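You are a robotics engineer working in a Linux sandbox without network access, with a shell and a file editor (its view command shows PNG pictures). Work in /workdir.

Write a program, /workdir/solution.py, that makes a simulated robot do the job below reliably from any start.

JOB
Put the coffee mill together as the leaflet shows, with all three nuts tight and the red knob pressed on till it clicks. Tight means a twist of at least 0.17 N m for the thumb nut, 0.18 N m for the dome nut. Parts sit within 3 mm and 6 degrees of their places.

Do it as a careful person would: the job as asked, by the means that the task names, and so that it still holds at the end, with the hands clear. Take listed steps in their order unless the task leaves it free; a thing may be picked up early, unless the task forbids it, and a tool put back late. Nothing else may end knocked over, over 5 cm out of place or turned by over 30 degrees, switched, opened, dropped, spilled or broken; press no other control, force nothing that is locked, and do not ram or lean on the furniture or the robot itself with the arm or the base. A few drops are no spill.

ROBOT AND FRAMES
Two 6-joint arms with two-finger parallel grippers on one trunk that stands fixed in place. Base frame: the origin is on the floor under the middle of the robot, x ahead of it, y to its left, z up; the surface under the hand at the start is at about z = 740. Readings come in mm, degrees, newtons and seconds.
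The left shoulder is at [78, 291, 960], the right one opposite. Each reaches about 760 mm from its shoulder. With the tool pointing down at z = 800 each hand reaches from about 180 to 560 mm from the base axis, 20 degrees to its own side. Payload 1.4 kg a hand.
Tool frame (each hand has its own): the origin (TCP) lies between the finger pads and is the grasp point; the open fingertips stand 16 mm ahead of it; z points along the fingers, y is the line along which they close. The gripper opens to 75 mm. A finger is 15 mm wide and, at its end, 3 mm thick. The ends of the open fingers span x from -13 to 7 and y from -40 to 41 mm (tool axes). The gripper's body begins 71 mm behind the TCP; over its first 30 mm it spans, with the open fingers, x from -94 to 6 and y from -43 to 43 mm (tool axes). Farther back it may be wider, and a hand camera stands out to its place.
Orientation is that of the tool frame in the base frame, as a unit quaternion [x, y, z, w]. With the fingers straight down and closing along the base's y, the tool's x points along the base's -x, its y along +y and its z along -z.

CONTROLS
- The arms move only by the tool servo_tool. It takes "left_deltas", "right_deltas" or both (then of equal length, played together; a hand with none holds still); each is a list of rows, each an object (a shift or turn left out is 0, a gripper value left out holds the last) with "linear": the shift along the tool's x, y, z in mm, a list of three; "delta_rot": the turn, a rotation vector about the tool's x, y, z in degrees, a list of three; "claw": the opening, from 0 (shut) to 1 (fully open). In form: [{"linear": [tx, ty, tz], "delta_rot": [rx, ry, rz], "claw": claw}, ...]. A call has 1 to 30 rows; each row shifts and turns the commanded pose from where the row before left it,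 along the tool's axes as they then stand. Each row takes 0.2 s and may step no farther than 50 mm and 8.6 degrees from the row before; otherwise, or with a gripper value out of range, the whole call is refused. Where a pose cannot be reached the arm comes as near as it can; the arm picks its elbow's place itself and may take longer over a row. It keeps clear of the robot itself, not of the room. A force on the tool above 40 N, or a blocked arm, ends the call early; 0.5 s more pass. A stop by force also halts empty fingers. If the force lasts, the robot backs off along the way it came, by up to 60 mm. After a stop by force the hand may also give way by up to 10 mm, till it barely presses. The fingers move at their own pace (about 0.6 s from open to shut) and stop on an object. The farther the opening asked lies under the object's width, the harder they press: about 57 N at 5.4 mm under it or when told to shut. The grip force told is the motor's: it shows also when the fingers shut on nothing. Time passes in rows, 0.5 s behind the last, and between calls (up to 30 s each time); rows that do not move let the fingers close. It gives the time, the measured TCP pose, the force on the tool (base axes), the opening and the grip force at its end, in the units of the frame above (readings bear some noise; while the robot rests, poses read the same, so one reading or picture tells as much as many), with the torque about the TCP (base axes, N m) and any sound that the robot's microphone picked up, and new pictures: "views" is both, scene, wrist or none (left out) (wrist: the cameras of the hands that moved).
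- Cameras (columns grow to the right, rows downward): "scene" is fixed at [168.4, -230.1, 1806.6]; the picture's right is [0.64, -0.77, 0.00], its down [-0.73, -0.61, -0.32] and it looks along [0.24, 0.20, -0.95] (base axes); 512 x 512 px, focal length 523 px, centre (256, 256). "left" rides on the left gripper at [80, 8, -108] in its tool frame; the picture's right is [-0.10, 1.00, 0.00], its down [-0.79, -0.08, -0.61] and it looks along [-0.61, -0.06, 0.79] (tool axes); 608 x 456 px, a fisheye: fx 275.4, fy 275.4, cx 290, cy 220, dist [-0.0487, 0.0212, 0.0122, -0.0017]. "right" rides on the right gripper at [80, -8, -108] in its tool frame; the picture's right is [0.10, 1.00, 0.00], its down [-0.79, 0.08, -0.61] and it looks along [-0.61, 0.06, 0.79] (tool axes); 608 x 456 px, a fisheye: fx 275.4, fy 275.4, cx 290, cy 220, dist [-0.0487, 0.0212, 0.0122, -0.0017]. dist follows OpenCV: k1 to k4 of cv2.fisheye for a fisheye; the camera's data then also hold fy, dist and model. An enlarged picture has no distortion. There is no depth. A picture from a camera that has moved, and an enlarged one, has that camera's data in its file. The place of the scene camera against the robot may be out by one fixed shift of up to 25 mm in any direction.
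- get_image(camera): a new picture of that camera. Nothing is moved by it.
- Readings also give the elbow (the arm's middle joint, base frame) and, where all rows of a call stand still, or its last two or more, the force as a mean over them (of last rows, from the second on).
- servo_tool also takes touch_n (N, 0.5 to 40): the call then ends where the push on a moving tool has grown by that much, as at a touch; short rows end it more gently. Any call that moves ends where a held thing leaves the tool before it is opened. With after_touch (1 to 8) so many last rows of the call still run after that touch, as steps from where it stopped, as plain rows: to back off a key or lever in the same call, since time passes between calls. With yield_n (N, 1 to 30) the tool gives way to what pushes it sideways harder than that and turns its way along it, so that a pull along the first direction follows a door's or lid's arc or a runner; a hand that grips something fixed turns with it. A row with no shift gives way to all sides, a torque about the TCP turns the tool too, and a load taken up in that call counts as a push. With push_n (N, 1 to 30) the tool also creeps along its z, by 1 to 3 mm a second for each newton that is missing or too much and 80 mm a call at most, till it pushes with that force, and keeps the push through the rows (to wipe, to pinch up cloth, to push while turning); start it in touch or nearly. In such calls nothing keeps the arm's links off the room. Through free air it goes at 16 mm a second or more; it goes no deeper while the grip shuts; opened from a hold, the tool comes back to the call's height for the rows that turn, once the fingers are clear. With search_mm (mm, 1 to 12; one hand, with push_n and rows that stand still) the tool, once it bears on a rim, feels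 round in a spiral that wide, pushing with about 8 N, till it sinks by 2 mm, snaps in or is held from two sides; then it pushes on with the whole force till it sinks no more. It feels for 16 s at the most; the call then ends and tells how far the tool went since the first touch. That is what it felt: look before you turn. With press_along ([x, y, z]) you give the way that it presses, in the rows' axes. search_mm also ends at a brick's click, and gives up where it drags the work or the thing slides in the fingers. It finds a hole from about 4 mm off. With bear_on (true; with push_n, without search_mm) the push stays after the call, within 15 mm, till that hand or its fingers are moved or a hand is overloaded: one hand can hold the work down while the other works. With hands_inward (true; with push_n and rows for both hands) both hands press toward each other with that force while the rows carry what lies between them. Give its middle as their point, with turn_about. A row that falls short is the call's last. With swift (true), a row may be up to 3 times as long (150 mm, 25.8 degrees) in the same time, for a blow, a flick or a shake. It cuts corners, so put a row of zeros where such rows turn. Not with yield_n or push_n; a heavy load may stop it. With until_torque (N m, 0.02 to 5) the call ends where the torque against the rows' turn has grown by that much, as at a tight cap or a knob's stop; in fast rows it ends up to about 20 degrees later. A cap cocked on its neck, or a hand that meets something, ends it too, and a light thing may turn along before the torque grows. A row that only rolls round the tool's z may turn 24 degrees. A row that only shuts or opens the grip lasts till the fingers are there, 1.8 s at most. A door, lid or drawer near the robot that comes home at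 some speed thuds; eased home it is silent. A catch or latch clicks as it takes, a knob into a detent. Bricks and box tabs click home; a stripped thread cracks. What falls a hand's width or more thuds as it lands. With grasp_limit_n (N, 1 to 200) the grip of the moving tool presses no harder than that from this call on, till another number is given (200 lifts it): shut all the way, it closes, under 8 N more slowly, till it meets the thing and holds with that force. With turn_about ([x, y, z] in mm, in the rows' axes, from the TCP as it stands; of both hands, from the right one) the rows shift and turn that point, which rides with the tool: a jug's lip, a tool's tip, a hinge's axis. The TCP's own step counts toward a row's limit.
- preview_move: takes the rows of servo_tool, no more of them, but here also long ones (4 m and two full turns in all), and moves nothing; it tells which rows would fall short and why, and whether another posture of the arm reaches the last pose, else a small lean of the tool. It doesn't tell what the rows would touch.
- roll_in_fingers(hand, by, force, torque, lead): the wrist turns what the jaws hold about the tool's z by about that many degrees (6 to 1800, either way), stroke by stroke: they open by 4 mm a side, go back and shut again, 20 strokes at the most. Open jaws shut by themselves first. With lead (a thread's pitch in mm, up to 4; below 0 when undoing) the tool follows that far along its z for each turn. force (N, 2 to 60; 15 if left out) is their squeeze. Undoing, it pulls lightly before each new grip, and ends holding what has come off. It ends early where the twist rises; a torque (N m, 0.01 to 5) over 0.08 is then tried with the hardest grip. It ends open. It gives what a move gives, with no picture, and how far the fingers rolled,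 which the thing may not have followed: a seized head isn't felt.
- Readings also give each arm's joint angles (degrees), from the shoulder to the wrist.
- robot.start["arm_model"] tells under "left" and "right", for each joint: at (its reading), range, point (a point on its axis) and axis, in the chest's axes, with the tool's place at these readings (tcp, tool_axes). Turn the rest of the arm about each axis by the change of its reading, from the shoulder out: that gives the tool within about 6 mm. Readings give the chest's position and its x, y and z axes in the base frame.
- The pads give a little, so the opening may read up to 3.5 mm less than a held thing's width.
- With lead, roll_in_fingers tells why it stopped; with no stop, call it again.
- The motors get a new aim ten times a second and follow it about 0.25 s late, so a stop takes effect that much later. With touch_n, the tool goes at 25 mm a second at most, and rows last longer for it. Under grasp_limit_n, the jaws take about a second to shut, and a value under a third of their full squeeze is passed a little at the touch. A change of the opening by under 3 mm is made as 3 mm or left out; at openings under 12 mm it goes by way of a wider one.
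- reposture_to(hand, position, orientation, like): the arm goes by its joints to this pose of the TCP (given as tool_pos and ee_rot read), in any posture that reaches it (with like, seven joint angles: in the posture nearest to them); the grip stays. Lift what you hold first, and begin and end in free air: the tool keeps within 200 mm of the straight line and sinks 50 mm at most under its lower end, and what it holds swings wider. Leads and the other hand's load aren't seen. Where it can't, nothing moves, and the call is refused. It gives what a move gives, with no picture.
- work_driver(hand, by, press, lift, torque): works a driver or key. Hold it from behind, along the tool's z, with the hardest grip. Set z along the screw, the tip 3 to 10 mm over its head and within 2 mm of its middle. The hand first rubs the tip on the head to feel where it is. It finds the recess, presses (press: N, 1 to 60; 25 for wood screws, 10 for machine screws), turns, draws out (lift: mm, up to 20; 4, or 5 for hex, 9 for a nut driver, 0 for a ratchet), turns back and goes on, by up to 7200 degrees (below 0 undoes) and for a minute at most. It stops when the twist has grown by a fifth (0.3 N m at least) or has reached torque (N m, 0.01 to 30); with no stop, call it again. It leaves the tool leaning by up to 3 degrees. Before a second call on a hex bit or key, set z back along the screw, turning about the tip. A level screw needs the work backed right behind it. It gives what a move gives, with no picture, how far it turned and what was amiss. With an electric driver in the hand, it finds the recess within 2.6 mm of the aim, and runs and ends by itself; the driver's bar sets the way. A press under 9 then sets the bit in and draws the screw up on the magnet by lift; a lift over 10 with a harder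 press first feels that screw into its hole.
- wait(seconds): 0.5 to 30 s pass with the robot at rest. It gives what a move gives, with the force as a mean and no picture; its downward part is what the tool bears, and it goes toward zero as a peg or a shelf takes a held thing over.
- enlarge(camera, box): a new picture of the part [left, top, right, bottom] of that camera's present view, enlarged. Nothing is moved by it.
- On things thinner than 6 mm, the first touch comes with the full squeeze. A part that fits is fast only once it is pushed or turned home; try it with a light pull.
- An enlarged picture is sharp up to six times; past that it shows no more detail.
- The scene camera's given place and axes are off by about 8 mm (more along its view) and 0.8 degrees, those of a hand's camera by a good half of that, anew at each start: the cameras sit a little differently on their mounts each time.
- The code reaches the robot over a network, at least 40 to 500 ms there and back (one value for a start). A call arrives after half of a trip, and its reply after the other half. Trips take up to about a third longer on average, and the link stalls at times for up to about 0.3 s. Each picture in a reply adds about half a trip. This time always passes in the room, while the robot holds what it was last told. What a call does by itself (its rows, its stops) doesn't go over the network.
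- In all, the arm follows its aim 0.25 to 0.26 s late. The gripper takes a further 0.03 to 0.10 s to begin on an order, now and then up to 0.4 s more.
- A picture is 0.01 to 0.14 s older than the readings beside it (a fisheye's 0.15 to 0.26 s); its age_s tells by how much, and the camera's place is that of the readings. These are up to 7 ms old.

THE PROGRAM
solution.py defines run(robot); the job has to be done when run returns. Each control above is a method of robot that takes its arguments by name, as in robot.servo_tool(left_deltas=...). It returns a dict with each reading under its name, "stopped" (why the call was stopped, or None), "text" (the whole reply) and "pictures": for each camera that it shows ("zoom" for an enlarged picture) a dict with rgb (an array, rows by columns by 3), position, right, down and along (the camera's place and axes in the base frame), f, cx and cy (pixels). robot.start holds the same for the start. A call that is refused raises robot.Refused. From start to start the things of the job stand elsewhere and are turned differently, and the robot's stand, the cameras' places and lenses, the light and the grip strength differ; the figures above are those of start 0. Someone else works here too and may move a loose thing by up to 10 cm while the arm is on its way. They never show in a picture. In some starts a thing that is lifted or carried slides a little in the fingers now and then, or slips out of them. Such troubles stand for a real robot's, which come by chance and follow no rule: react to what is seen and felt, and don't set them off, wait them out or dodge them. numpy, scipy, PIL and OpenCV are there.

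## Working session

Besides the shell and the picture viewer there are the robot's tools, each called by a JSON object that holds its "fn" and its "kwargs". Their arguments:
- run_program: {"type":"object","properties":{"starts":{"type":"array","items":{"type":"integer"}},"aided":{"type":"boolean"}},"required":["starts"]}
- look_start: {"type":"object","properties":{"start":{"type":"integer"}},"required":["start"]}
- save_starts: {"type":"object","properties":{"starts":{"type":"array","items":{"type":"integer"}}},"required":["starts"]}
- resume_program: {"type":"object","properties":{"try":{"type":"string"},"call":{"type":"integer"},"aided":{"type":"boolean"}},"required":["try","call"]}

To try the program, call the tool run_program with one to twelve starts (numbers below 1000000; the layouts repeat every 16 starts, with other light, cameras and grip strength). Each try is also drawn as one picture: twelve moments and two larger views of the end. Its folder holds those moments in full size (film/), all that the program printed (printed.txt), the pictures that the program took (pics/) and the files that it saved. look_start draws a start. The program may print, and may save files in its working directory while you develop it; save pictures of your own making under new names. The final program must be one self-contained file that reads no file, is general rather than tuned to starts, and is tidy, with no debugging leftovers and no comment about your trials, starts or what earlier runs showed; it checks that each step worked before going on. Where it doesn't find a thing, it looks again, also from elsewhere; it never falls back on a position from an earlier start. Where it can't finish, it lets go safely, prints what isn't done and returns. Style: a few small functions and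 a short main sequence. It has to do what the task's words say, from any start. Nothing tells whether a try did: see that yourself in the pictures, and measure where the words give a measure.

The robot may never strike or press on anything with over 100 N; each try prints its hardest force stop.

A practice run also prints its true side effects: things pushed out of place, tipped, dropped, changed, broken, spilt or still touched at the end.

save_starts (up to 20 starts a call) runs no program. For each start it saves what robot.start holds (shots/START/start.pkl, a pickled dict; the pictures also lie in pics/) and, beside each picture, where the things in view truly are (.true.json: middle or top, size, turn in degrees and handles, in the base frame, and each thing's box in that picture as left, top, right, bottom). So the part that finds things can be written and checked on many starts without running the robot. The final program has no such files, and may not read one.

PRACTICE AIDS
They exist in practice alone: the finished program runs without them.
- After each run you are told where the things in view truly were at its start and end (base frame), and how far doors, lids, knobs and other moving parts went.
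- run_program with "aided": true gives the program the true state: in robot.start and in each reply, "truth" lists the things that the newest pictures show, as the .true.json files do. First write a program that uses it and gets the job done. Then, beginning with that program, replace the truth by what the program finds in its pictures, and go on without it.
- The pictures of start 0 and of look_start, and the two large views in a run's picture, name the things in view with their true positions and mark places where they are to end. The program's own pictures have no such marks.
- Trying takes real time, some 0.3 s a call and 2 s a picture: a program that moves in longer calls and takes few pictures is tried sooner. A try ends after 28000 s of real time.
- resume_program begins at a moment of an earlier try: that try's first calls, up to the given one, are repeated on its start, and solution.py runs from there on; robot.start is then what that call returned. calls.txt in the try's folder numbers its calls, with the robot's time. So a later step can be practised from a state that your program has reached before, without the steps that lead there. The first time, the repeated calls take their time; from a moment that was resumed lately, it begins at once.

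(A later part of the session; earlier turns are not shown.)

```bash
cd /workdir; cat src/a_geometry.py src/b_vision.py
```

```text
"""Puts the coffee mill together in the order of its leaflet.

Parts are found by fitting their outlines to the hand cameras' pictures. Sightings of the case
calibrate the arms, and every step is looked at before the next one begins. Units: mm, degrees, N.
"""
from contextlib import suppress
from functools import cache
from itertools import product

import cv2
import numpy as np
from scipy.spatial import ConvexHull
from scipy.spatial.transform import Rotation

MAT = 740.0
inv, norm = np.linalg.inv, np.linalg.norm


class Failed(Exception):
    """A step did not work."""


class Slipped(Failed):
    """What the fingers held has left them."""


# ---------------------------------------------------------------- geometry

def unit(v):
    return v / (norm(v, axis=-1, keepdims=True) + 1e-12)


def frame(place=(0, 0, 0), turn=(0, 0, 0)):
    """A pose from a position and a rotation vector."""
    pose = np.eye(4)
    pose[:3, :3] = cv2.Rodrigues(np.radians(np.array(turn, float)))[0]
    pose[:3, 3] = place
    return pose


def shift(x=0, y=0, z=0):
    return frame((x, y, z))


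def turn(x=0, y=0, z=0):
    return frame(turn=(x, y, z))


def twist(six):
    return frame(six[:3], six[3:])


def untwist(pose):
    return np.r_[pose[:3, 3], Rotation.from_matrix(pose[:3, :3]).as_rotvec(degrees=True)]


def apply(pose, points):
    return np.asarray(points, float) @ pose[:3, :3].T + pose[:3, 3]


def between(a, b, share):
    step = untwist(inv(a) @ b)
    return a @ twist(step * share)


def wrap(angle, period=360):
    return (angle + period / 2) % period - period / 2


def heading(vector):
    return np.degrees(np.arctan2(vector[1], vector[0]))


def lean(pose):
    """The angle between a pose's z and the vertical."""
    return np.degrees(np.arccos(np.clip(pose[2, 2], -1, 1)))


def above(pose, height):
    return shift(z=height) @ pose


def about(place, rotation):
    """A turn about a place."""
    return frame(place, rotation) @ frame(-np.asarray(place))


def on_mat(x, y, yaw=0):
    return frame((x, y, MAT), (0, 0, yaw))


def pointing(place, yaw, tilt):
    """A tool pose, fingers down but leaning by tilt toward the heading yaw."""
    return frame(place, (0, 0, yaw)) @ turn(y=180 - tilt)


def slopes(function, at, step=1e-3):
    """The Jacobian of a function by differences."""
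    value = function(at)
    return np.stack([(function(at + step * d) - value) / step for d in np.eye(len(at))], -1)


# ---------------------------------------------------------------- kinematics

SIDES = {"left": 1, "right": -1}
RANGES = np.array([[-80, 80], [-88, 118], [20, 175], [-88, 88], [-88, 88], [-118, 118]], float)
AXES = (2, 1, 1, 1, 0, 2)
LINKS = ([0, 0, 0], [20, 0, 0], [0, 0, 264], [245, 0, 60], [0, 0, -74], [0, 0, 0])
ZEROS = (0, 0, -90, -90, 0, 0)
FLANGE = frame((-44, 0, -166.3), (0, 180, 0))
MASSES = ((1, [0, 0, 132], 1.2), (2, [120, 0, 50], 1.0), (3, [20, 0, -40], 0.45), (4, [0, 0, -10], 0.4),
          (5, [0, 0, -70], 0.7))


def shoulder(side):
    return np.array([60.0, 300.0 * SIDES[side], 960.0])


def chain(side, joints):
    """The frames of the six joints and of the tool."""
    frames = [frame(shoulder(side))]
    for link, axis, zero, angle in zip(LINKS, AXES, ZEROS, joints):
        frames.append(frames[-1] @ frame(link, np.eye(3)[axis] * (angle + zero)))
    return np.array(frames[1:] + [frames[-1] @ FLANGE])


def forward(side, joints):
    return chain(side, joints)[-1]


def inverse(side, pose):
    """The joint angles for a tool pose; not-a-number where it is too far."""
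    wrist = pose @ inv(FLANGE)
    swing = heading(wrist[:3, 3] - shoulder(side))
    wrist = turn(z=-swing) @ frame(-shoulder(side)) @ wrist
    pitch, bend, roll = Rotation.from_matrix(wrist[:3, :3]).as_euler("YXZ", degrees=True)
    x, _, z = wrist[:3, 3] - apply(turn(y=pitch), LINKS[4]) - LINKS[1]
    upper, fore = norm(LINKS[2]), norm(LINKS[3])
    cosine = (x * x + z * z - upper ** 2 - fore ** 2) / (2 * upper * fore)
    if abs(cosine) > 1:
        return np.full(6, np.nan)
    knee = np.arccos(cosine)
    lift = heading([z, x]) - heading([upper + fore * cosine, fore * np.sin(knee)])
    elbow = np.degrees(knee) + heading(LINKS[3][::2])
    return np.array([swing, lift, elbow, pitch + 180 - lift - elbow, bend, roll])


def leeway(joints):
    """How far the joints are from their limits."""
    return np.nan_to_num(np.minimum(joints - RANGES[:, 0], RANGES[:, 1] - joints).min(), nan=-99)


def torques(frames, place, force, moment=(0, 0, 0)):
    """The joint torques (N m) of a force at a place and a moment."""
    axes = frames[np.arange(6), :3, AXES]
    return ((np.cross(place - frames[:6, :3, 3], force) / 1000 + moment) * axes).sum(1)


def own_weight(side, joints):
    frames = chain(side, joints)
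    return sum(torques(frames, apply(frames[link], at), [0, 0, -9.81 * mass]) * (np.arange(6) <= link)
               for link, at, mass in MASSES)
# ---------------------------------------------------------------- shapes and pictures

class Shape:
    """A body as convex solids, with the edges that show on it and points on its skin."""

    def __init__(self, step=1.5, rough=0):
        """step: the spacing of its edge points; rough: how far the true edges stray from them."""
        self.step, self.rough, self.solids, self.cones, self.rims = step, rough, [], [], []
        self.points, self.ways, self.skin = np.zeros((3, 0, 3))

    def solid(self, corners):
        corners = np.array(corners, float)
        hull = ConvexHull(corners)
        self.solids.append(np.unique(hull.equations.round(5), axis=0))
        shares = np.array([(i, j, 12 - i - j) for i in range(13) for j in range(13 - i)]) / 12
        skin = np.vstack([corners, (shares @ corners[hull.simplices]).reshape(-1, 3)])
        self.skin = np.r_[self.skin, skin[np.unique(np.round(skin / 7), axis=0, return_index=True)[1]]]
        return self

    def edge(self, points, ways):
        self.points, self.ways = np.r_[self.points, points], np.r_[self.ways, ways]
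        return self

    def marks(self, length):
        count = int(length / self.step) + 1
        return (np.arange(count)[:, None] + 0.5) / count

    def line(self, *corners):
        for a, b in zip(np.array(corners[:-1], float), np.array(corners[1:], float)):
            shares = self.marks(norm(b - a))
            self.edge(a + shares * (b - a), 0 * shares + unit(b - a))
        return self

    def ring(self, radius, z, x=0, arc=(0, 360)):
        first, span = np.radians([arc[0], arc[1] - arc[0]])
        a = first + span * self.marks(max(radius, 2 * self.step) * span)
        return self.edge(np.c_[x + radius * np.cos(a), radius * np.sin(a), z + 0 * a],
                         np.c_[-np.sin(a), np.cos(a), 0 * a])

    def square(self, xs, ys, z):
        return self.line(*[(xs[i], ys[j], z) for i, j in ((0, 0), (1, 0), (1, 1), (0, 1), (0, 0))])

    def block(self, xs, ys, zs):
        return self.solid([(x, y, z) for x in xs for y in ys for z in zs])

    def box(self, xs, ys, zs):
        for x, y in ((x, y) for x in xs for y in ys):
            self.line((x, y, zs[0]), (x, y, zs[1]))
        return self.block(xs, ys, zs).square(xs, ys, zs[0]).square(xs, ys, zs[1])

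    def turned(self, *profile, x=0, outline=True):
        """A round solid from (radius, z) pairs."""
        for (r0, z0), (r1, z1) in zip(profile, profile[1:] if outline else ()):
            self.cones.append((np.array([x, 0., z0]), np.array([x, 0., z1]), r0, r1))
        return self.solid([(x + r * np.cos(a), r * np.sin(a), z)
                           for r, z in profile for a in np.radians(range(0, 360, 15))])

    def rounded(self, *profile):
        """A smooth round solid, of which only the silhouette shows."""
        normals = np.r_[[(0, -1)], unit(np.diff(profile, axis=0)) @ [[0, -1], [1, 0]], [(0, 1)]]
        self.rims += [(Shape(self.step).ring(*corner), *pair) for corner, *pair in zip(profile, normals, normals[1:])]
        return self.turned(*profile)

    def add(self, other, pose=np.eye(4)):
        self.solids += other.placed(pose)
        self.cones += [(apply(pose, a), apply(pose, b), *radii) for a, b, *radii in other.cones]
        self.skin = np.r_[self.skin, apply(pose, other.skin)]
        return self.edge(apply(pose, other.points), other.ways @ pose[:3, :3].T)

    def placed(self, pose):
        back = inv(pose)
        return [planes @ back for planes in self.solids]

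    def middle(self):
        return (self.skin.min(0) + self.skin.max(0)) / 2

    def radius(self):
        return norm(self.skin - self.middle(), axis=1).max()

    def outline(self, eye):
        """The edges and the silhouette lines of the round solids, as seen from eye."""
        points, ways = [self.points], [self.ways]
        for a, b, r0, r1 in self.cones:
            axis, shares = unit(b - a), self.marks(norm(b - a))
            height = (eye - a) @ axis
            out = eye - a - height * axis
            cosine = (r0 + (r1 - r0) * height / norm(b - a)) / norm(out)
            for sine in np.sqrt(1 - cosine ** 2) * np.array([1, -1]) if abs(cosine) < 1 else ():
                side = cosine * unit(out) + sine * np.cross(axis, unit(out))
                low, high = a + r0 * side, b + r1 * side
                points.append(low + shares * (high - low))
                ways.append(0 * shares + unit(high - low))
        for rim, below, above in self.rims:
            sights = eye - rim.points
            sights = np.c_[(sights[:, :2] * unit(rim.points[:, :2])).sum(1), sights[:, 2]]
            grazed = (sights @ below) * (sights @ above) < 0
            points.append(rim.points[grazed])
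            ways.append(rim.ways[grazed])
        return np.vstack(points), np.vstack(ways)


def hidden(points, eye, solids):
    """Which points lie behind one of the solids."""
    behind = np.zeros(len(points), bool)
    for planes in solids:
        rate = (eye - points) @ planes[:, :3].T
        share = (-0.06 - points @ planes[:, :3].T - planes[:, 3]) / np.where(abs(rate) < 1e-9, 1e-9, rate)
        behind |= np.where(rate < 0, share, 0).max(1).clip(0) < np.where(rate >= 0, share, 1).min(1)
    return behind


def gap(points, solids):
    """Roughly the least distance from the points to the solids; below 0 inside."""
    return min([(points @ planes[:, :3].T + planes[:, 3]).max(1).min(initial=999) for planes in solids] + [999])


def tint(vivid):
    """The logarithms of green over red and of green over blue."""
    return (vivid[..., 1:2] - vivid[..., ::2]) / 2.8


class View:
    """A picture with its camera's pose and the solids that stand in its way."""

    def __init__(self, picture, camera, screens=()):
        self.rgb, self.camera, self.screens = picture["rgb"], camera, list(screens)
        self.f, self.dist = picture["f"], picture.get("dist")
        self.centre = np.array([picture["cx"], picture["cy"]]) - 0.5
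        image = cv2.GaussianBlur(np.log(self.rgb.astype(np.float32) + 20), (0, 0), 1.0)
        self.vivid, self.grains, self.copies = cv2.transform(image, 2.8 * np.eye(3) - 2 / 3), {}, {}
        self.noise = np.median(norm(self.vivid[2::4] - self.vivid[:-2:4], axis=2)) / 2

    def shrunk(self, factor):
        """The same view with fewer pixels."""
        if factor > 1 and factor not in self.copies:
            rgb = cv2.resize(self.rgb, None, fx=1 / factor, fy=1 / factor, interpolation=cv2.INTER_AREA)
            cx, cy = (self.centre + 0.5) / factor
            picture = {"rgb": rgb, "f": self.f / factor, "cx": cx, "cy": cy, "dist": self.dist}
            self.copies[factor] = View(picture, self.camera, self.screens)
        return self.copies.get(factor, self)

    def bend(self, angle):
        return 1 + angle ** 2 * np.polyval(self.dist[::-1], angle ** 2)

    def project(self, points):
        local = apply(inv(self.camera), points)
        if self.dist is None:
            return local[..., :2] / local[..., 2:].clip(1e-3) * self.f + self.centre
        angle = np.arctan2(norm(local[..., :2], axis=-1, keepdims=True), local[..., 2:])
        return unit(local[..., :2]) * angle * self.bend(angle) * self.f + self.centre

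    def ray(self, pixels):
        flat = (np.asarray(pixels, float) - self.centre) / self.f
        size = norm(flat, axis=-1, keepdims=True)
        angle = np.arctan(size)
        for _ in range(0 if self.dist is None else 8):
            angle = size / self.bend(angle)
        return np.concatenate([unit(flat) * np.sin(angle), np.cos(angle)], -1) @ self.camera[:3, :3].T

    def inside(self, pixels, border=4):
        return ((pixels > border) & (pixels < np.array(self.rgb.shape[1::-1]) - border - 1)).all(-1)

    def tints(self, points):
        """The tints at those of the points that are in the picture."""
        pixels = self.project(points)
        return tint(self.vivid[tuple(pixels[self.inside(pixels)].round().astype(int).T[::-1])])

    def edges(self, shape, pose, others=()):
        """The visible edge points of a shape, their pixels and their normals in the picture."""
        eye = self.camera[:3, 3]
        points, ways = shape.outline(apply(inv(pose), eye))
        places = apply(pose, points)
        pixels = self.project(places)
        runs = self.project(apply(pose, points + 0.1 * ways)) - pixels
        keep = np.flatnonzero(self.inside(pixels) & (norm(runs, axis=1) * norm(places - eye, axis=1) > 0.02 * self.f))
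        keep = keep[~hidden(places[keep], eye, [*shape.placed(pose), *others, *self.screens])]
        return points[keep], pixels[keep], unit(runs[keep]) @ [[0, 1], [-1, 0]]

    def match(self, pixels, normals, width):
        """How far along each normal the picture's nearest edge lies, and how clear it is."""
        reach = int(2 * width) + 3
        steps, profile = np.arange(-reach, reach + 1), 0
        for aside in (-2, 0, 2):
            spots = (pixels + aside * normals @ [[0, 1], [-1, 0]])[:, None] + steps[:, None] * normals[:, None]
            profile = profile + cv2.remap(self.vivid, spots.astype(np.float32), None, cv2.INTER_CUBIC,
                                          borderMode=cv2.BORDER_REPLICATE) / 3
        slope = norm(profile[:, 2:] - profile[:, :-2], axis=2) / 2
        a, b, c, steps = slope[:, :-2], slope[:, 1:-1], slope[:, 2:], steps[2:-2]
        peaks = (b >= a) & (b > c)
        best = (peaks * (b - self.noise).clip(1e-4, 0.12) ** 0.8 * np.exp(-0.5 * (steps / width) ** 2)).argmax(1)
        a, b, c, peak = (table[np.arange(len(best)), best] for table in (a, b, c, peaks))
        clear = peak * ((b - 1.4 * self.noise) / 0.03).clip(0, 1)
        return steps[best] + peak * 0.5 * (a - c) / np.minimum(a - 2 * b + c, -1e-6), clear

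    def grain(self, scale):
        """The directions of the picture's edges at a coarser scale, as doubled angles."""
        if scale not in self.grains:
            small = cv2.resize(self.vivid, None, fx=1 / scale, fy=1 / scale, interpolation=cv2.INTER_AREA)
            gx, gy = cv2.Sobel(small, -1, 1, 0) / 8, cv2.Sobel(small, -1, 0, 1) / 8
            xx, yy, xy = (gx * gx).sum(2), (gy * gy).sum(2), (gx * gy).sum(2)
            self.grains[scale] = cv2.GaussianBlur(np.dstack([xx - yy, 2 * xy]) / (xx + yy + 3e-3)[..., None], (0, 0), 0.8)
        return self.grains[scale]

    def detail(self, place):
        """Pixels per mm at a place."""
        return self.f / norm(place - self.camera[:3, 3])

    def sweep(self, shape, pose, reach, slack=1.0, others=()):
        """Slides the outline over the picture by up to reach mm; gives the best score and pose."""
        middle = apply(pose, shape.middle())
        sight = middle - self.camera[:3, 3]
        _, pixels, normals = self.edges(shape, pose, others)
        scale = max(1, round(slack * self.detail(middle)))
        cells = int(reach * self.detail(middle) / scale) + 1
        size = 2 * cells + 1
        grain, votes = np.pad(self.grain(scale), ((cells, cells + 1),) * 2 + ((0, 0),)), np.zeros((size, size))
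        for (x, y), (nx, ny) in zip(((pixels + 0.5) / scale).astype(int), normals.astype(np.float32)):
            votes += grain[y:y + size, x:x + size] @ np.array([nx * nx - ny * ny, 2 * nx * ny])
        slide = (np.array(np.unravel_index(votes.argmax(), votes.shape))[::-1] - cells) * scale
        moved = frame(self.ray(self.project(middle) + slide) * norm(sight) - sight) @ pose
        return votes.max() / max(len(pixels), 30), moved


def within(shifts, turns, axes=np.eye(4)):
    """The information matrix of a pose that is known to so many mm and degrees along these axes."""
    both = np.kron(np.eye(2), axes[:3, :3])
    return both @ np.diag(np.r_[np.ones(3) * shifts, np.ones(3) * turns] ** -2.0) @ both.T


def hinged(shape, pivot, holds):
    """The information matrix about a shape's middle, from one about a pivot."""
    away = frame(pivot - shape.middle())
    rates = slopes(lambda x: untwist(inv(away) @ twist(x) @ away), np.zeros(6))
    return rates.T @ holds @ rates


def fit(views, shape, pose, holds, slack=1.0, others=()):
    """Draws a shape's edges onto those of the pictures.

    holds: how well the pose is known before, about the shape's middle and in its axes.
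    slack: by how many mm the edges may be off at first.
    Gives the pose, the share of edges that were found and the information matrix.
    """
    middle, prior = frame(shape.middle()), pose
    views = [view.shrunk(round(2 * shape.rough * view.detail(pose[:3, 3])) / 2) for view in views]
    widest = np.clip(1.3 * slack * views[0].detail(apply(pose, shape.middle())), 2, 20)
    for width in [*np.geomspace(widest, 1.5, int(np.log(widest) * 2.5) + 1), 1.5]:
        rows, misses, weights = [], [], []
        for view in views:
            points, pixels, normals = view.edges(shape, pose, others)
            if len(points):
                miss, weight = view.match(pixels, normals, width)
                points = points - middle[:3, 3]
                rows.append(slopes(lambda x: (view.project(apply(pose @ middle @ twist(x), points)) * normals).sum(1),
                                   np.zeros(6), 0.01))
                misses.append(miss)
                weights.append(weight)
        if not rows:
            return pose, 0.0, holds
        rows, miss, weight = np.vstack(rows), np.concatenate(misses), np.concatenate(weights)
        away, step = untwist(inv(prior @ middle) @ pose @ middle), np.zeros(6)
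        for _ in range(6):
            trust = weight / (1 + ((miss - rows @ step) / (0.5 * width)) ** 2) ** 2 / (4 + width ** 2)
            information = rows.T @ (rows * trust[:, None]) + holds
            step = np.linalg.solve(information, rows.T @ (trust * miss) - holds @ away)
        pose = pose @ middle @ twist(step) @ inv(middle)
    found = weight * np.exp(-0.5 * ((miss - rows @ step) / 1.5) ** 2)
    return pose, found.sum() / max(len(found), 15), information


def seek(view, shape, guesses, reach, holds, others=(), tries=1, slack=1.0):
    """Sweeps each guess over the picture and fits the most promising ones."""
    swept = sorted((view.sweep(shape, guess, reach, slack, others) for guess in guesses), key=lambda s: -s[0])
    return max((fit([view], shape, pose, holds, 1.5 * slack, others) for _, pose in swept[:tries]),
               key=lambda result: result[1])


def refit(view, shape, pose, holds, reach, others):
    """Fits a shape near where it should be; gives its pose and the share of its edges that were found."""
    guesses = [view.sweep(shape, pose, reach, 0.8, others)[1], pose]
    return max((fit([view], shape, guess, holds, 1.2, others)[:2] for guess in guesses), key=lambda result: result[1])
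```

```bash
cd /workdir; cat src/c_parts.py src/d_arm.py
```

```text
# ---------------------------------------------------------------- the parts (origin: middle of the foot)

TOP = 100.0
FRONT = Shape(3).line((-44.2, -62, 12), (-44.2, -62, 54), (44.2, -62, 54), (44.2, -62, 12))
FRONT.add(Shape(3).square((-25, 25), (64.4, 80.7), 0), frame((0, -62.1, 0), (90, 0, 0)))


def case_shape():
    """The drawer's opening faces -y."""
    case = Shape(4).block((-70, 70), (-70, 70), (0, 11)).square((-70, 70), (-70, 70), 11)
    case.box((-62, 62), (-62, 62), (12, 88.5)).box((-66.8, 66.8), (-66.8, 66.8), (88.5, TOP)).add(FRONT)
    half = Shape(2).ring(39.8, TOP, arc=(0, 180)).ring(21.7, TOP, arc=(18, 162))
    half.line((22, -5.45, TOP), (26.8, -5.45, TOP), (26.8, 5.45, TOP), (22, 5.45, TOP))
    half.add(Shape(2).turned((2.45, TOP), (2.45, 111)), shift(48, 48))
    return case.add(half).add(half, turn(z=180))


def drawer_shape():
    """The origin lies on the back of the front panel; the box runs along +y."""
    drawer = Shape(3).box((-47.5, 47.5), (-7.6, 0), (0, 45)).block((-43.1, 43.1), (0, 103), (0, 5))
    drawer.block((-43.1, -38.2), (0, 103), (0, 38)).block((38.2, 43.1), (0, 103), (0, 38)).block((-40, 40), (100.5, 105.6), (0, 38))
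    for z in (0, 38.2):
        drawer.line((-43.1, 0, z), (-43.1, 99, z)).line((43.1, 0, z), (43.1, 99, z)).line((-38, 105.6, z), (38, 105.6, z))
    drawer.line((-38.2, 0, 38.2), (-38.2, 100.5, 38.2), (38.2, 100.5, 38.2), (38.2, 0, 38.2))
    pull = Shape().turned((5, 0), (5, 9)).turned((8.9, 10.1), (8.9, 18.1)).ring(8.9, 10.1).ring(7.9, 19.1)
    return drawer.add(pull, frame((0, -7.6, 24.5), (90, 0, 0)))


def spindle_shape():
    spindle = Shape().turned((4, 0), (4, 10), outline=False).turned((15.25, 11.1), (15.25, 15), (7.35, 33.4))
    spindle.ring(15.25, 11.1).ring(7.35, 33.4).turned((5, 33.4), (5, 93)).ring(5, 93)
    return spindle.box((-3.3, 3.3), (-3.3, 3.3), (93, 103.6)).turned((3, 103.6), (3, 112)).ring(2, 112.8)


SQUARE = Shape(0.5).box((-3.3, 3.3), (-3.3, 3.3), (93, 103.6))


def ring_shape():
    ring = Shape(1).turned((20.8, 0.5), (20.8, 21.5)).ring(20.8, 0.4).ring(20.8, 22).ring(17.5, 22)
    return ring.box((20, 25.65), (-4.1, 4.1), (0, 8.9)).box((-25.65, -20), (-4.1, 4.1), (0, 8.9))


def hopper_shape():
    hopper = Shape(2).turned((25.15, 0), (25.15, 16.3)).turned((25.15, 16.3), (33, 34.3), (33, 41))
    hopper.ring(25.15, 2.5).ring(33, 46).ring(30.35, 46).ring(11.05, 41.5).ring(7.35, 41.5)
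    ear = Shape(2).block((23, 60), (-8.9, 8.9), (0, 2.5)).turned((11.85, 0), (11.85, 2.5), x=67.9, outline=False)
    for z in (0, 2.5):
        ear.ring(11.85, z, 67.9, (-125, 125)).line((24, 8.9, z), (58, 8.9, z)).line((24, -8.9, z), (58, -8.9, z))
    return hopper.add(ear.ring(3.4, 2.5, 67.9)).add(ear, turn(z=180))


def crank_shape():
    crank = Shape().turned((10.8, 0), (10.8, 11.6)).ring(10.8, 0.6).ring(10.8, 11.6)
    crank.square((-3.63, 3.63), (-3.63, 3.63), 11.6).turned((9.8, 0), (9.8, 8.2), x=82).ring(9.8, 0.6, 82).ring(9.8, 8.2, 82)
    crank.turned((3, 8.2), (3, 24.5), x=82).ring(2, 25.6, 82).block((8, 74), (-5.85, 5.85), (0, 7.2))
    for y, z in ((y, z) for y in (-5.85, 5.85) for z in (0.6, 7.2)):
        crank.line((10, y, z), (72, y, z))
    return crank


@cache
def hand_shape(width):
    """The gripper in its tool frame; only the fingers have edges."""
    finger = Shape().solid([(x, width / 2 + y, z) for z, back, thick in ((16, -6, 2.5), (-7, -26, 7), (-30, -46, 15.5))
                            for x in (6.5, back) for y in ((6.5 - x) / 30, thick)])
    finger.solid([(x, width / 2 + y, z) for z, back, thick in ((-30, -46, 15.5), (-43, -62, 20), (-57, -95, 24), (-70, -95, 24))
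                  for x in (6.5, back) for y in (0, thick)])
    for line in (((6.5, 2.8, 14.5), (6.5, 7.28, -10.44), (6.5, 15.41, -30)), ((-8.88, 0, 14), (-37.42, 1.22, -20)),
                 ((6.5, 0.6, 16), (6.5, 1.8, 16))):
        finger.line(*(np.array(line) + (0, width / 2, 0)))
    hand = Shape().add(finger).add(finger, np.diag([1., -1, 1, 1])).block((-95, 6.5), (-45, 45), (-100, -70))
    return hand.block((-120, 0), (-45, 45), (-200, -100))


@cache
def gripper(width):
    """The hand with its camera."""
    return Shape().add(hand_shape(width)).block((65, 103), (-28, 28), (-137, -100)).block((0, 65), (-15, 15), (-127, -112))


KIT = ("drawer", "spindle", "ring burr", "hopper", "thumb nut", "thumb nut", "bush", "lid", "collar", "crank", "dome nut", "knob")
SLAB_EDGE = Shape(5).block((150, 163), (-220, 220), (845, 857)).line((163, -220, 857), (163, 220, 857))
POST = Shape().turned((85, 860), (85, 1020), outline=False)
TRUNK = Shape().block((-100, 163), (-500, 500), (815, 860)).add(POST, shift(60, 300)).add(POST, shift(60, -300))
SHAPES = {
    "case": case_shape(), "drawer": drawer_shape(), "spindle": spindle_shape(), "ring burr": ring_shape(),
    "hopper": hopper_shape(), "crank": crank_shape(), "block": Shape(2).box((-30, 30), (-30, 30), (0, 20)).ring(4.5, 20),
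    "thumb nut": Shape(1).turned((6.95, 0), (6.95, 4.4)).turned((12.15, 4.4), (12.15, 13))
    .ring(6.95, 0).ring(12.15, 4.5).ring(11.5, 14).ring(2.8, 14),
    "bush": Shape(1).turned((7.1, 0), (7.1, 8.5)).turned((10.45, 8.5), (10.45, 26.9))
    .ring(7.1, 0.2).ring(10.45, 8.5).ring(10.45, 27).ring(5.3, 27),
    "lid": Shape().turned((33.9, 0.2), (33.9, 2), (14.9, 5), outline=False).turned((14.9, 5), (14.9, 13.5))
    .ring(33.9, 0.2).ring(33.9, 2).ring(14.9, 5).ring(14.45, 14).ring(11.05, 14),
    "collar": Shape(1).turned((16.95, 0.7), (16.95, 8), outline=False).ring(16.95, 0.7).ring(16.07, 9).ring(5.43, 9),
    "dome nut": Shape(1, 0.35).turned((11.3, 0), (12.66, 1.06), (12.79, 10)).ring(12.66, 1.06).ring(12.79, 10).ring(3.3, 0)
    .rounded((12.76, 10), (9.65, 15.5), (5.5, 17.2), (0.5, 17.7)),
    "knob": Shape(1).turned((9.6, 0), (9.6, 17.4)).ring(9.6, 0).ring(9.6, 17.4).ring(4.5, 0)
    .rounded((9.65, 17.4), (13.6, 23.3), (13.6, 31.15), (9.7, 34.5), (3, 36)),
}
# ---------------------------------------------------------------- one arm

# An arm's errors: joint offsets, give per N m, play, the place of its base and that of its camera.
USUAL_ERRORS = np.r_[np.zeros(6), 0, 0.055, 0.03, 0.28, 0.6, 0, 0.17, 0.06, 0.03, 0.03, 0.11, 0.07,
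                     0, 0, -2, 0, -1.15, 0, np.zeros(6)]
ERROR_SPREAD = np.r_[0.8, 1, 1, 3.5, 2.5, 3, 0.001, 0.03, 0.06, 0.2, 0.3, 0.001, np.full(6, 0.035),
                     4, 4, 2, 0.35, 0.35, 0.1, 3, 3, 4, 0.35, 0.35, 0.35]
FRICTION = np.array([0.3, 1.15, 0.9, 0.85, 0.7, 0.6])
SUBSETS = [np.flatnonzero([n >> joint & 1 for joint in range(6)]) for n in range(1, 64)]
STIFFNESS = np.array([1.4, 1.4, 1.4, 0.165, 0.165, 0.165])
OPEN, NO_LOAD = 75.0, (np.zeros(3), 0)


def camera_pose(picture):
    axes = np.array([picture["right"], picture["down"], picture["along"]]).T
    return frame(picture["position"], Rotation.from_matrix(axes).as_rotvec(degrees=True))


class Arm:
    """Moves a soft arm by its joints, against their friction, and tells where it truly is."""

    def __init__(self, robot, side):
        self.robot, self.side, self.errors = robot, side, USUAL_ERRORS.copy()
        self.reply = robot.start
        self.joints = self.order = inverse(side, self.reading(robot.start))
        self.flank, self.drag = np.zeros(6), np.array([-FRICTION, FRICTION])
        self.width, self.load, self.busy = OPEN, NO_LOAD, False
        self.bound_for, self.haven, self.shunned, self.clicks = None, None, [], 0
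        self.lens = robot.start["pictures"][side]
        self.mount = inv(self.reading(robot.start)) @ camera_pose(self.lens)
        self.fingers = inv(self.mount)

    def find_fingers(self, views):
        """Measures where the open fingers sit before the camera, in pictures with different backgrounds."""
        views = [View(self.lens | {"rgb": rgb}, self.mount) for rgb in [self.lens["rgb"]] + [view.rgb for view in views]]
        hand, holds = hand_shape(OPEN), within(5, 0.3)
        guesses = [frame(self.mount[:3, 2] * depth) for depth in range(-14, 15, 2)]
        poses = [seek(view, hand, guesses, 12, holds, tries=15, slack=0.7)[0] for view in views]
        pose, found, _ = max((fit(views, hand, pose, holds) for pose in poses), key=lambda result: result[1])
        log("fingers", self.side, found, pose[:3, 3], [round(norm(other[:3, 3] - pose[:3, 3]), 1) for other in poses])
        if found < 0.6:
            raise Failed("the fingers are not to be seen")
        self.fingers = inv(self.mount) @ pose

    def reading(self, reply):
        rotation = Rotation.from_quat(reply[self.side + "_ee_rot"])
        return frame(reply[self.side + "_tool_pos"], rotation.as_rotvec(degrees=True))

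    def camera(self, joints=None, flank=None, errors=None):
        joints, flank = self.joints if joints is None else joints, self.flank if flank is None else flank
        offset, give, play, base, mount = (self.errors if errors is None else errors).reshape(5, 6)
        true = joints + offset + give * own_weight(self.side, joints) - play * flank
        root = frame(shoulder(self.side))
        return root @ twist(base) @ inv(root) @ forward(self.side, true) @ self.mount @ twist(mount)

    def hand(self, joints=None, flank=None):
        return self.camera(joints, flank) @ self.fingers

    @property
    def pose(self):
        return self.hand()

    def body(self):
        return Thing("hand", self.pose, gripper(round(self.width)))

    def off_trunk(self, joints, width):
        """How much nearer to the trunk the robot would let the hand come."""
        return gap(apply(forward(self.side, joints), gripper(width).skin), TRUNK.solids) - 4

    def solve(self, goal):
        """The joint readings at which the hand truly is at the goal."""
        aim = goal @ inv(self.hand()) @ forward(self.side, self.joints)
        for _ in range(3):
            joints = inverse(self.side, aim)
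            if np.isnan(joints).any():
                break
            aim = aim @ inv(self.hand(joints, np.zeros(6))) @ goal
        return inverse(self.side, aim)

    def track(self, joints):
        play = USUAL_ERRORS[12:18]
        self.flank, self.joints = (self.flank + (joints - self.joints) / play).clip(-1, 1), joints

    def note(self, reply):
        self.track(inverse(self.side, self.reading(reply)))
        self.width, self.reply = reply[self.side + "_grip_width"], reply
        log("joints", self)

    def ask(self, control, **arguments):
        try:
            reply = getattr(self.robot, control)(**arguments)
        except self.robot.Refused as refusal:
            raise Failed(f"{control} was refused: {refusal}") from refusal
        self.clicks += any(sound in str(reply.get("heard")) for sound in ("click", "snap"))
        return reply

    def sag(self, joints):
        """How far the joints give under the load: a weight at a point of the hand."""
        frames, (point, weight) = chain(self.side, joints), self.load
        return torques(frames, apply(frames[-1], point), [0, 0, -weight]) / STIFFNESS

    def send(self, orders, width=None, **options):
        """Plays commanded joint angles as rows, after setting the jaws to a width."""
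        rows = [] if width is None else [{"claw": float(np.clip(width / OPEN, 0, 1))}]
        for order in (order - self.sag(order) for order in orders):
            first, whole = self.order, untwist(inv(forward(self.side, self.order)) @ forward(self.side, order))
            count = int(max(norm(whole[:3]) / 45, norm(whole[3:]) / (24 if options.get("swift") else 8))) + 1
            for k in range(1, count + 1):
                last, self.order = self.order, first + (order - first) * k / count
                step = untwist(inv(forward(self.side, last)) @ forward(self.side, self.order))
                rows.append({"linear": step[:3].tolist(), "delta_rot": step[3:].tolist()})
        for k in range(0, len(rows), 30):
            self.note(self.ask("servo_tool", **{self.side + "_deltas": rows[k:k + 30]}, **options))
            trouble = self.reply["stopped"] or any("out of reach" in key for key in self.reply) and "out of reach"
            if trouble:
                self.order = self.joints
                self.resync()
                raise (Slipped if "left the tool" in trouble else Failed)(f"the {self.side} arm was held up: {trouble}")

    def follow(self, path, **options):
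        """Leads the joints along a path, ahead of it by their friction."""
        orders, last, lead = [], self.joints, self.order + self.sag(self.joints) - self.joints
        if min(leeway(joints) for joints in path) < min(0, leeway(self.joints) - 1):
            raise Failed(f"the {self.side} arm can't reach there")
        for joints in path:
            lead = (lead + 8 * (joints - last)).clip(*self.drag * 0.9)
            orders.append(joints + lead)
            last = joints
        self.send(orders + [orders[-1], orders[-1], last + self.drag.mean(0)], **options)

    def straight(self, goal, start=None, step=12):
        """The joint path of a straight line."""
        start = self.hand() if start is None else start
        way = untwist(inv(start) @ goal)
        count = int(max(norm(way[:3]) / step, norm(way[3:]) / 6)) + 1
        return [self.solve(between(start, goal, k / count)) for k in range(1, count + 1)]

    def way(self, pose, point, weights):
        """The weighted shift of a point of the hand and its turn, from here to a pose, in the room's axes."""
        now = self.pose
        return np.r_[apply(pose, point) - apply(now, point), untwist(pose @ inv(now))[3:]] * weights

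    def nudge(self, goal, point, weights):
        """One pulse toward the goal, by the few joints that help most."""
        rates = slopes(lambda joints: self.way(self.hand(joints), point, weights), self.joints)
        wanted = self.way(goal, point, weights)
        options = []
        for subset in SUBSETS:
            step = np.zeros(6)
            step[subset] = np.linalg.lstsq(rates[:, subset], wanted, rcond=None)[0]
            scatter = (0.09 * FRICTION ** 0.5 * (step != 0) + 0.15 * abs(step)) * norm(rates, axis=0)
            options.append((norm(wanted - rates @ step) ** 2 + norm(scatter) ** 2, tuple(step)))
        step, before = np.array(min(options)[1]), self.joints
        way_of, up = np.sign(step), (step > 0).astype(int)
        step += (way_of - self.flank) * abs(way_of) * self.errors[12:18]
        rest = self.drag.mean(0)
        pulse = before + step + np.where(way_of, 1.1 * self.drag[up, range(6)], rest)
        self.send([pulse, pulse, before + step + rest])
        short = (before + step - self.joints) * abs(way_of)
        stuck = way_of * (abs(self.joints - before) < 0.05)
        self.drag[up, range(6)] += (0.4 * short + 0.03 * stuck).clip(-0.2, 0.2)
        self.drag = self.drag.clip([-2.2 * FRICTION, 0.2 * FRICTION], [-0.2 * FRICTION, 2.2 * FRICTION])

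    def settle(self, goal, tolerance, point=(0, 0, 0), weights=(1, 1, 1, 0.5, 0.5, 0.5)):
        """Nudges the hand till this point of it is where the goal has it."""
        if abs(self.solve(goal) - self.joints)[:5].max() > 1.5:
            self.move(goal)
        for _ in range(8):
            if norm(self.way(goal, point, weights)) < tolerance:
                break
            self.nudge(goal, point, weights)

    def move(self, goal, tolerance=None):
        self.follow(self.straight(goal))
        if tolerance:
            self.settle(goal, tolerance)

    def relax(self):
        """Stops pushing."""
        self.send([self.joints + self.drag.mean(0)])

    def jaws(self, width):
        self.send([], width)

    def resync(self):
        """Makes the robot's commanded pose the present one, as rows add up small errors."""
        pose = forward(self.side, self.joints)
        with suppress(Failed):
            self.note(self.ask("reposture_to", hand=self.side, position=pose[:3, 3].tolist(),
                               orientation=Rotation.from_matrix(pose[:3, :3]).as_quat().tolist(),
                               like=self.reply[self.side + "_joint angles"]))
            self.order = inverse(self.side, pose)

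    def look(self, place=None, radius=0):
        """A picture from the hand's camera: all of it, or enlarged to so many mm round a place."""
        camera = self.camera()
        if place is None:
            picture = self.ask("get_image", camera=self.side)["pictures"][self.side]
        else:
            middle = View(self.lens, camera).project(np.array(place, float)).clip(50, (558, 406))
            half = np.clip(self.lens["f"] * np.arctan2(radius, norm(place - camera[:3, 3])), 50, 170)
            box = np.r_[middle - half, middle + half].clip(0, (608, 456, 608, 456))
            picture = self.ask("enlarge", camera=self.side, box=[int(edge) for edge in box])["pictures"]["zoom"]
        view = View(picture, camera, hand_shape(round(self.width)).placed(self.pose))
        view.arm, view.joints, view.flank = self, self.joints, self.flank
        return view


def swing(start, goal, step=4.0):
    """The joint path that turns all joints evenly."""
    count = int(abs(goal - start).max() / step) + 1
    return [start + (goal - start) * k / count for k in range(1, count + 1)]
```

```bash
cd /workdir; cat src/e_calibration.py src/f_world.py src/g_survey.py
```

```text
# ---------------------------------------------------------------- calibration on the case

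CASE = SHAPES["case"]
FREE = within(25, 6)


class Calibration:
    """A Kalman filter over both arms' errors and the case's place on the mat."""

    def __init__(self, arms, case):
        self.arms = arms
        self.state = np.r_[USUAL_ERRORS, USUAL_ERRORS, case[:2, 3], heading(case[:3, 0])]
        self.spread = np.diag(np.r_[ERROR_SPREAD, ERROR_SPREAD, 30, 30, 5] ** 2.0)
        self.publish()

    def publish(self):
        for k, arm in enumerate(self.arms):
            arm.errors = self.state[30 * k:30 * k + 30]
        self.pose = on_mat(*self.state[60:])

    def correct(self, view):
        """Puts an earlier picture's camera where it is now known to have been."""
        camera = view.arm.camera(view.joints, view.flank)
        view.screens, view.camera = [planes @ view.camera @ inv(camera) for planes in view.screens], camera

    def search(self, view):
        """Looks for the case in a picture, as far round as the filter is unsure, and learns from it."""
        self.correct(view)
        first = 30 * self.arms.index(view.arm)
        guesses = [view.camera @ inv(view.arm.camera(view.joints, view.flank, state[first:first + 30])) @ on_mat(*state[60:])
                   for state in np.random.default_rng(0).multivariate_normal(self.state, 2 * self.spread, 60)]
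        pose = seek(view, CASE, guesses, 40, FREE, tries=6, slack=2.5)[0]
        pose, found, information = fit([view], CASE, pose, FREE, 2)
        log("sighting", view.arm.side, found, untwist(inv(self.pose) @ pose))
        return [(view, self.learn(view, pose, information))] if found > 0.6 else []

    def learn(self, view, case, information):
        """Takes in a sighting of the case; gives where it is seen by the corrected camera."""
        middle, seen = frame(CASE.middle()), inv(view.camera) @ case
        used = np.r_[np.arange(30) + 30 * self.arms.index(view.arm), 60, 61, 62]

        def miss(x):
            camera = view.arm.camera(view.joints, view.flank, x[:30]) @ twist(x[33:])
            return untwist(inv(camera @ seen @ middle) @ on_mat(*x[30:33]) @ middle)

        state = self.state
        for _ in range(2):
            x = np.r_[state[used], np.zeros(6)]
            rates, rows = slopes(miss, x), np.zeros((6, 63))
            rows[:, used] = rates[:, :33]
            noise = inv(information) + rates[:, 33:] @ inv(within(0.5, 0.17)) @ rates[:, 33:].T
            surprise = miss(x) + rows @ (self.state - state)
            expected = rows @ self.spread @ rows.T + noise
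            expected += noise * max(0, surprise @ inv(expected) @ surprise / 15 - 1)
            gain = self.spread @ rows.T @ inv(expected)
            state = self.state - gain @ surprise
        self.state, self.spread = state, self.spread - gain @ rows @ self.spread
        self.publish()
        self.correct(view)
        return view.camera @ seen
# ---------------------------------------------------------------- the things, and moving among them

HEIGHTS = (0, 30, 60, 100, 150, 200)


class Thing:
    """A shape that lies on the mat, or rides on a hand or on the case."""

    def __init__(self, kind, pose, shape=None):
        self.kind, self.shape, self.carrier, self.local = kind, shape or SHAPES[kind], None, pose
        self.reach, self.centre = self.shape.radius(), self.shape.middle()
        self.seat, self.fitted, self.astray = None, False, False

    @property
    def pose(self):
        return self.local if self.carrier is None else self.carrier.pose @ self.local

    def put(self, pose, carrier=None):
        self.carrier, self.local = carrier, pose if carrier is None else inv(carrier.pose) @ pose

    def seen_at(self, pose):
        """Notes where it was seen; a round thing's spin doesn't show."""
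        spin = untwist(inv(self.pose) @ pose)[5] * (self.kind not in PERIODS)
        self.put(pose @ turn(z=-spin), self.carrier)

    def mounted(self):
        return isinstance(self.carrier, Thing)

    def middle(self):
        return apply(self.pose, self.centre)

    def skin(self):
        return apply(self.pose, self.shape.skin)

    def solids(self):
        return self.shape.placed(self.pose)

    def gap(self, points):
        """Roughly the least distance of the points from it, up to 40 mm."""
        points = apply(inv(self.pose), points)
        near = points[(abs(points - self.centre) < self.shape.skin.max(0) - self.centre + 40).all(1)]
        return min(gap(near, self.shape.solids), 40) if len(near) else 40


def bearing(arm, place):
    return heading(place[:2] - shoulder(arm.side)[:2])


def lookout(arm, inward=-20, distance=240):
    """A high posture, turned toward the middle by so many degrees; by default out of the way."""
    yaw = -SIDES[arm.side] * inward
    place = apply(frame(shoulder(arm.side), (0, 0, yaw)), (distance, 0, 80))
    return inverse(arm.side, pointing(place, yaw, 10))


def raised(arm, joints, height):
    """The posture with the tool so much higher, leaning and drawn back as far as that needs."""
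    pose = forward(arm.side, joints)
    inward = unit((shoulder(arm.side) - pose[:3, 3]) * [1, 1, 0])
    height = min(height, max(0, 1080 - pose[2, 3]))
    for back in range(0, 240 if height else 0, 10):
        leaning = about(pose[:3, 3], np.cross((0, 0, 1), inward) * min(back, 40) / 4) @ pose
        higher = inverse(arm.side, frame(inward * max(0, back - 40) + [0, 0, height]) @ leaning)
        if leeway(higher) > 2:
            return higher
    return joints


def arches(arm, goal):
    """Ever higher joint paths to a goal."""
    for height in HEIGHTS:
        up, down = ([raised(arm, end, rung) for rung in np.linspace(0, height, height // 50 + 2)] for end in (arm.joints, goal))
        stops = up + down[::-1]
        steps = [joints for a, b in zip(stops, stops[1:]) if norm(b - a) > 0.01 for joints in swing(a, b)]
        yield np.array([arm.joints, *steps[:-1], goal])


def swerved(path, step, chance):
    """The path with a random swerve round one of its steps."""
    before, after = np.minimum(chance.integers(2, 20, 2), (step, len(path) - 1 - step))
    bump = np.interp(range(len(path)), [step - before, step, step + after], [0, 1, 0])
    swerve = np.outer(bump, chance.normal(0, chance.uniform(0.3, 1.6) * min(before, after), 6))
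    return (path + swerve).clip(np.minimum(path, RANGES[:, 0] + 3), np.maximum(path, RANGES[:, 1] - 3))


class Bench:
    """Knows where everything is and moves the arms clear of it."""

    def __init__(self, arms, case):
        self.arms, self.case, self.trunk = arms, Thing("case", case), Thing("trunk", np.eye(4), TRUNK)
        self.things, self.bounds, self.reserved = [self.case, self.trunk], None, np.zeros(GRID.shape[:2], bool)
        self.last_seen, self.mishaps = self.case.middle(), 0

    def named(self, kind):
        return [thing for thing in self.things if thing.kind == kind]

    def fitted(self, *kinds):
        return [thing for kind in kinds for thing in self.named(kind) if thing.fitted]

    def loose(self):
        return [thing for thing in self.things if thing.kind in KIT and thing.carrier is None]

    def carried(self, carrier):
        return [thing for thing in self.things if thing.carrier is carrier]

    def inside(self, margin):
        """The cells that lie on the mat by this margin."""
        return (abs(GRID[..., :2] - self.bounds.mean(0)) < np.ptp(self.bounds, axis=0) / 2 - margin).all(2)

    def other(self, arm):
        return self.arms[1 - self.arms.index(arm)]

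    def obstacles(self, but):
        """The things, and a hand that holds the work."""
        return [thing for thing in self.things if thing not in but] + [arm.body() for arm in self.arms if arm.busy]

    def solids(self, but=()):
        return [planes for thing in self.obstacles(but) for planes in thing.solids()]

    def room(self, points, but=()):
        return min(thing.gap(points) for thing in self.obstacles(but))

    def crowding(self, arm, path):
        """At each step of a path, by what share the hand and its load have less room than they should."""
        load, hands = self.carried(arm), np.array([arm.hand(joints) for joints in path])
        skin = np.vstack([arm.body().shape.skin] + [apply(thing.local, thing.shape.skin) for thing in load])
        room = np.array([min(self.room(points, load), points[:, 2].min() - MAT, arm.off_trunk(joints, round(arm.width)))
                         for joints, points in zip(path, (apply(hand, skin) for hand in hands))])
        wanted = np.minimum(*(room[end] - 1 + 0.15 * norm(hands[:, :3, 3] - hands[end, :3, 3], axis=1) for end in (0, -1)))
        return (wanted.clip(None, 20) - room).clip(0) / wanted.clip(3, 20)

    def route(self, arm, goal):
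        """A joint path over or round whatever is in the way."""
        routes, chance = [], np.random.default_rng(self.mishaps)
        for path in arches(arm, goal):
            routes.append((self.crowding(arm, path), path))
            if not routes[-1][0].any():
                return path[1:]
        for count in range(240):
            routes.sort(key=lambda route: route[0].max() + route[0].sum() / 10)
            if routes[0][0].max() < 0.3 + count / 400:
                break
            rank = chance.integers(len(routes)) // 2
            crowding, path = routes[rank]
            path = swerved(path, crowding.argmax(), chance)
            routes[rank] = min(routes[rank], (self.crowding(arm, path), path), key=lambda route: route[0].max() + route[0].sum() / 10)
        log("route", arm.side, count, routes[0][0].max())
        return routes[0][1][1:]

    def park(self, arm):
        arm.haven = None
        if abs(arm.joints - lookout(arm)).max() > 6:
            arm.follow(self.route(arm, lookout(arm)))

    def travel(self, arm, goal):
        """Takes a hand through free air to a pose or to joint angles, with the other one out of the way."""
        goal = arm.solve(goal) if goal.ndim == 2 else goal
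        if leeway(goal) < 0:
            raise Failed(f"the {arm.side} arm can't reach there")
        if not self.other(arm).busy:
            self.park(self.other(arm))
        arm.bound_for, arm.haven = arm.hand(goal), None
        arm.follow(self.route(arm, goal))
        arm.haven = arm.pose

    def watch(self, place, radius, but=(), aside=0):
        """Takes a camera to where it sees a place, if it can from so far aside, and gives its picture."""
        points = place + np.array([(0, 0, 25), (25, 0, 5), (-25, 0, 5), (0, 25, 5), (0, -25, 5), (0, 0, 60)])
        options, solids, aside = [], self.solids(but), (aside + 40 * self.mishaps) % 80
        for arm, by, (tilt, away) in product(self.arms, (0, -40, 40), ((0, 160), (15, 165), (30, 185), (45, 225), (55, 330))):
            pose = pointing(place, bearing(arm, place) + by, tilt) @ shift(z=-away)
            if not arm.busy and leeway(inverse(arm.side, pose)) > 0 and leeway(arm.solve(pose)) > 3:
                seen = 1 - hidden(points, apply(pose, arm.mount[:3, 3]), solids).mean()
                room = min(self.room(apply(pose, gripper(OPEN).skin)), arm.off_trunk(arm.solve(pose), OPEN) + 10)
                options.append((seen - tilt / 200 - abs(abs(by) - aside) / 400 - norm(arm.pose[:3, 3] - place) / 2000
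                                - max(0, 25 - room), arm, pose))
        if not options:
            raise Failed("no camera gets there")
        _, arm, pose = max(options, key=lambda option: option[0])
        self.travel(arm, pose)
        return arm.look(place + (0, 0, 20), radius)
# ---------------------------------------------------------------- finding the case

def spot_case(views):
    """Searches wide pictures for the case; a quarter turn is left open."""
    guesses = [on_mat(x, y, yaw) for x in (300, 430, 560) for y in (-170, 0, 170) for yaw in range(0, 90, 10)]
    return max((seek(view, CASE, guesses, 85, within(15, 3), tries=6, slack=3.5) for view in views),
               key=lambda result: result[1])[0]


def see_case(view, guess, others=(), shape=CASE):
    """Fits the case near a rough guess."""
    middle = frame(apply(guess, CASE.middle()))
    sight = unit(middle[:3, 3] - view.camera[:3, 3])
    guesses = [middle @ frame(sight * depth, sight * roll) @ inv(middle) @ guess
               for roll in (-5, -2.5, 0, 2.5, 5) for depth in (-14, 0, 14)]
    pose = seek(view, shape, guesses, 45, FREE, others, tries=4, slack=2)[0]
    return fit([view], shape, pose, FREE, 2, others)


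def facing(sightings):
    """By how many quarter turns the case was taken wrongly, judged by its studs, slots and front."""
    def score(view, case):
        _, pixels, normals = view.edges(FRONT, case, CASE.placed(case))
        miss, clear = view.match(pixels, normals, 2) if len(pixels) else np.zeros((2, 0))
        return fit([view], CASE, case, FREE, 0.5)[1] + (clear * (abs(miss) < 2) - 0.45).sum() / len(FRONT.points)

    return max((0, 90, 180, 270), key=lambda yaw: sum(score(view, case @ turn(z=yaw)) for view, case in sightings))


def case_views(arm, calibration):
    """Looks at the case from all round, as far as the arm reaches."""
    sightings = []
    for aside, tilt in ((0, 35), (0, 52), (-40, 40), (-45, 22), (-85, 22), (0, 15), (45, 22), (85, 22), (40, 40)):
        middle = apply(calibration.pose, (0, 0, 65))
        pose = pointing(middle, bearing(arm, middle) + aside, tilt) @ shift(z=-190)
        if leeway(arm.solve(pose)) > 4 and gap(apply(pose, gripper(OPEN).skin), TRUNK.solids) > 25:
            arm.follow(swing(arm.joints, arm.solve(pose)))
            sightings += calibration.search(arm.look(middle, 135))
    return sightings


def calibrate_from(arms, post):
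    """Spots the case from a lookout and calibrates the arms on it; gives its pose."""
    views, sightings = [], []
    for arm in arms:
        arm.follow(swing(arm.joints, lookout(arm)))
    for arm in arms:
        for joints in (lookout(arm), lookout(arm, 5, 300), lookout(arm, *post)):
            arm.follow(swing(arm.joints, joints))
            views.append(arm.look())
        arm.follow(swing(arm.joints, lookout(arm)))
        arm.find_fingers(views[-3:])
    views = views[2::3]
    calibration = Calibration(arms, spot_case(views))
    for view in views:
        calibration.search(view)
    for arm in arms:
        sightings += case_views(arm, calibration)
        arm.follow(swing(arm.joints, lookout(arm)))
    if len(sightings) < 4 or len({view.arm for view, _ in sightings}) < 2:
        raise Failed("the case was not found")
    right_way = turn(z=facing(sightings))
    fits = [(view, *see_case(view, case @ right_way)) for view, case in sightings]
    calibration = Calibration(arms, calibration.pose @ right_way)
    for view, case, found, information in fits:
        if found > 0.88 * np.median([fitted[2] for fitted in fits if fitted[0].arm is view.arm]):
            calibration.learn(view, case, information)
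    return calibration.pose


def calibrate(arms):
    for post in ((35, 330), (50, 300), (15, 330)):
        with suppress(Failed, ValueError):
            return calibrate_from(arms, post)
    raise Failed("the case was not found")
```

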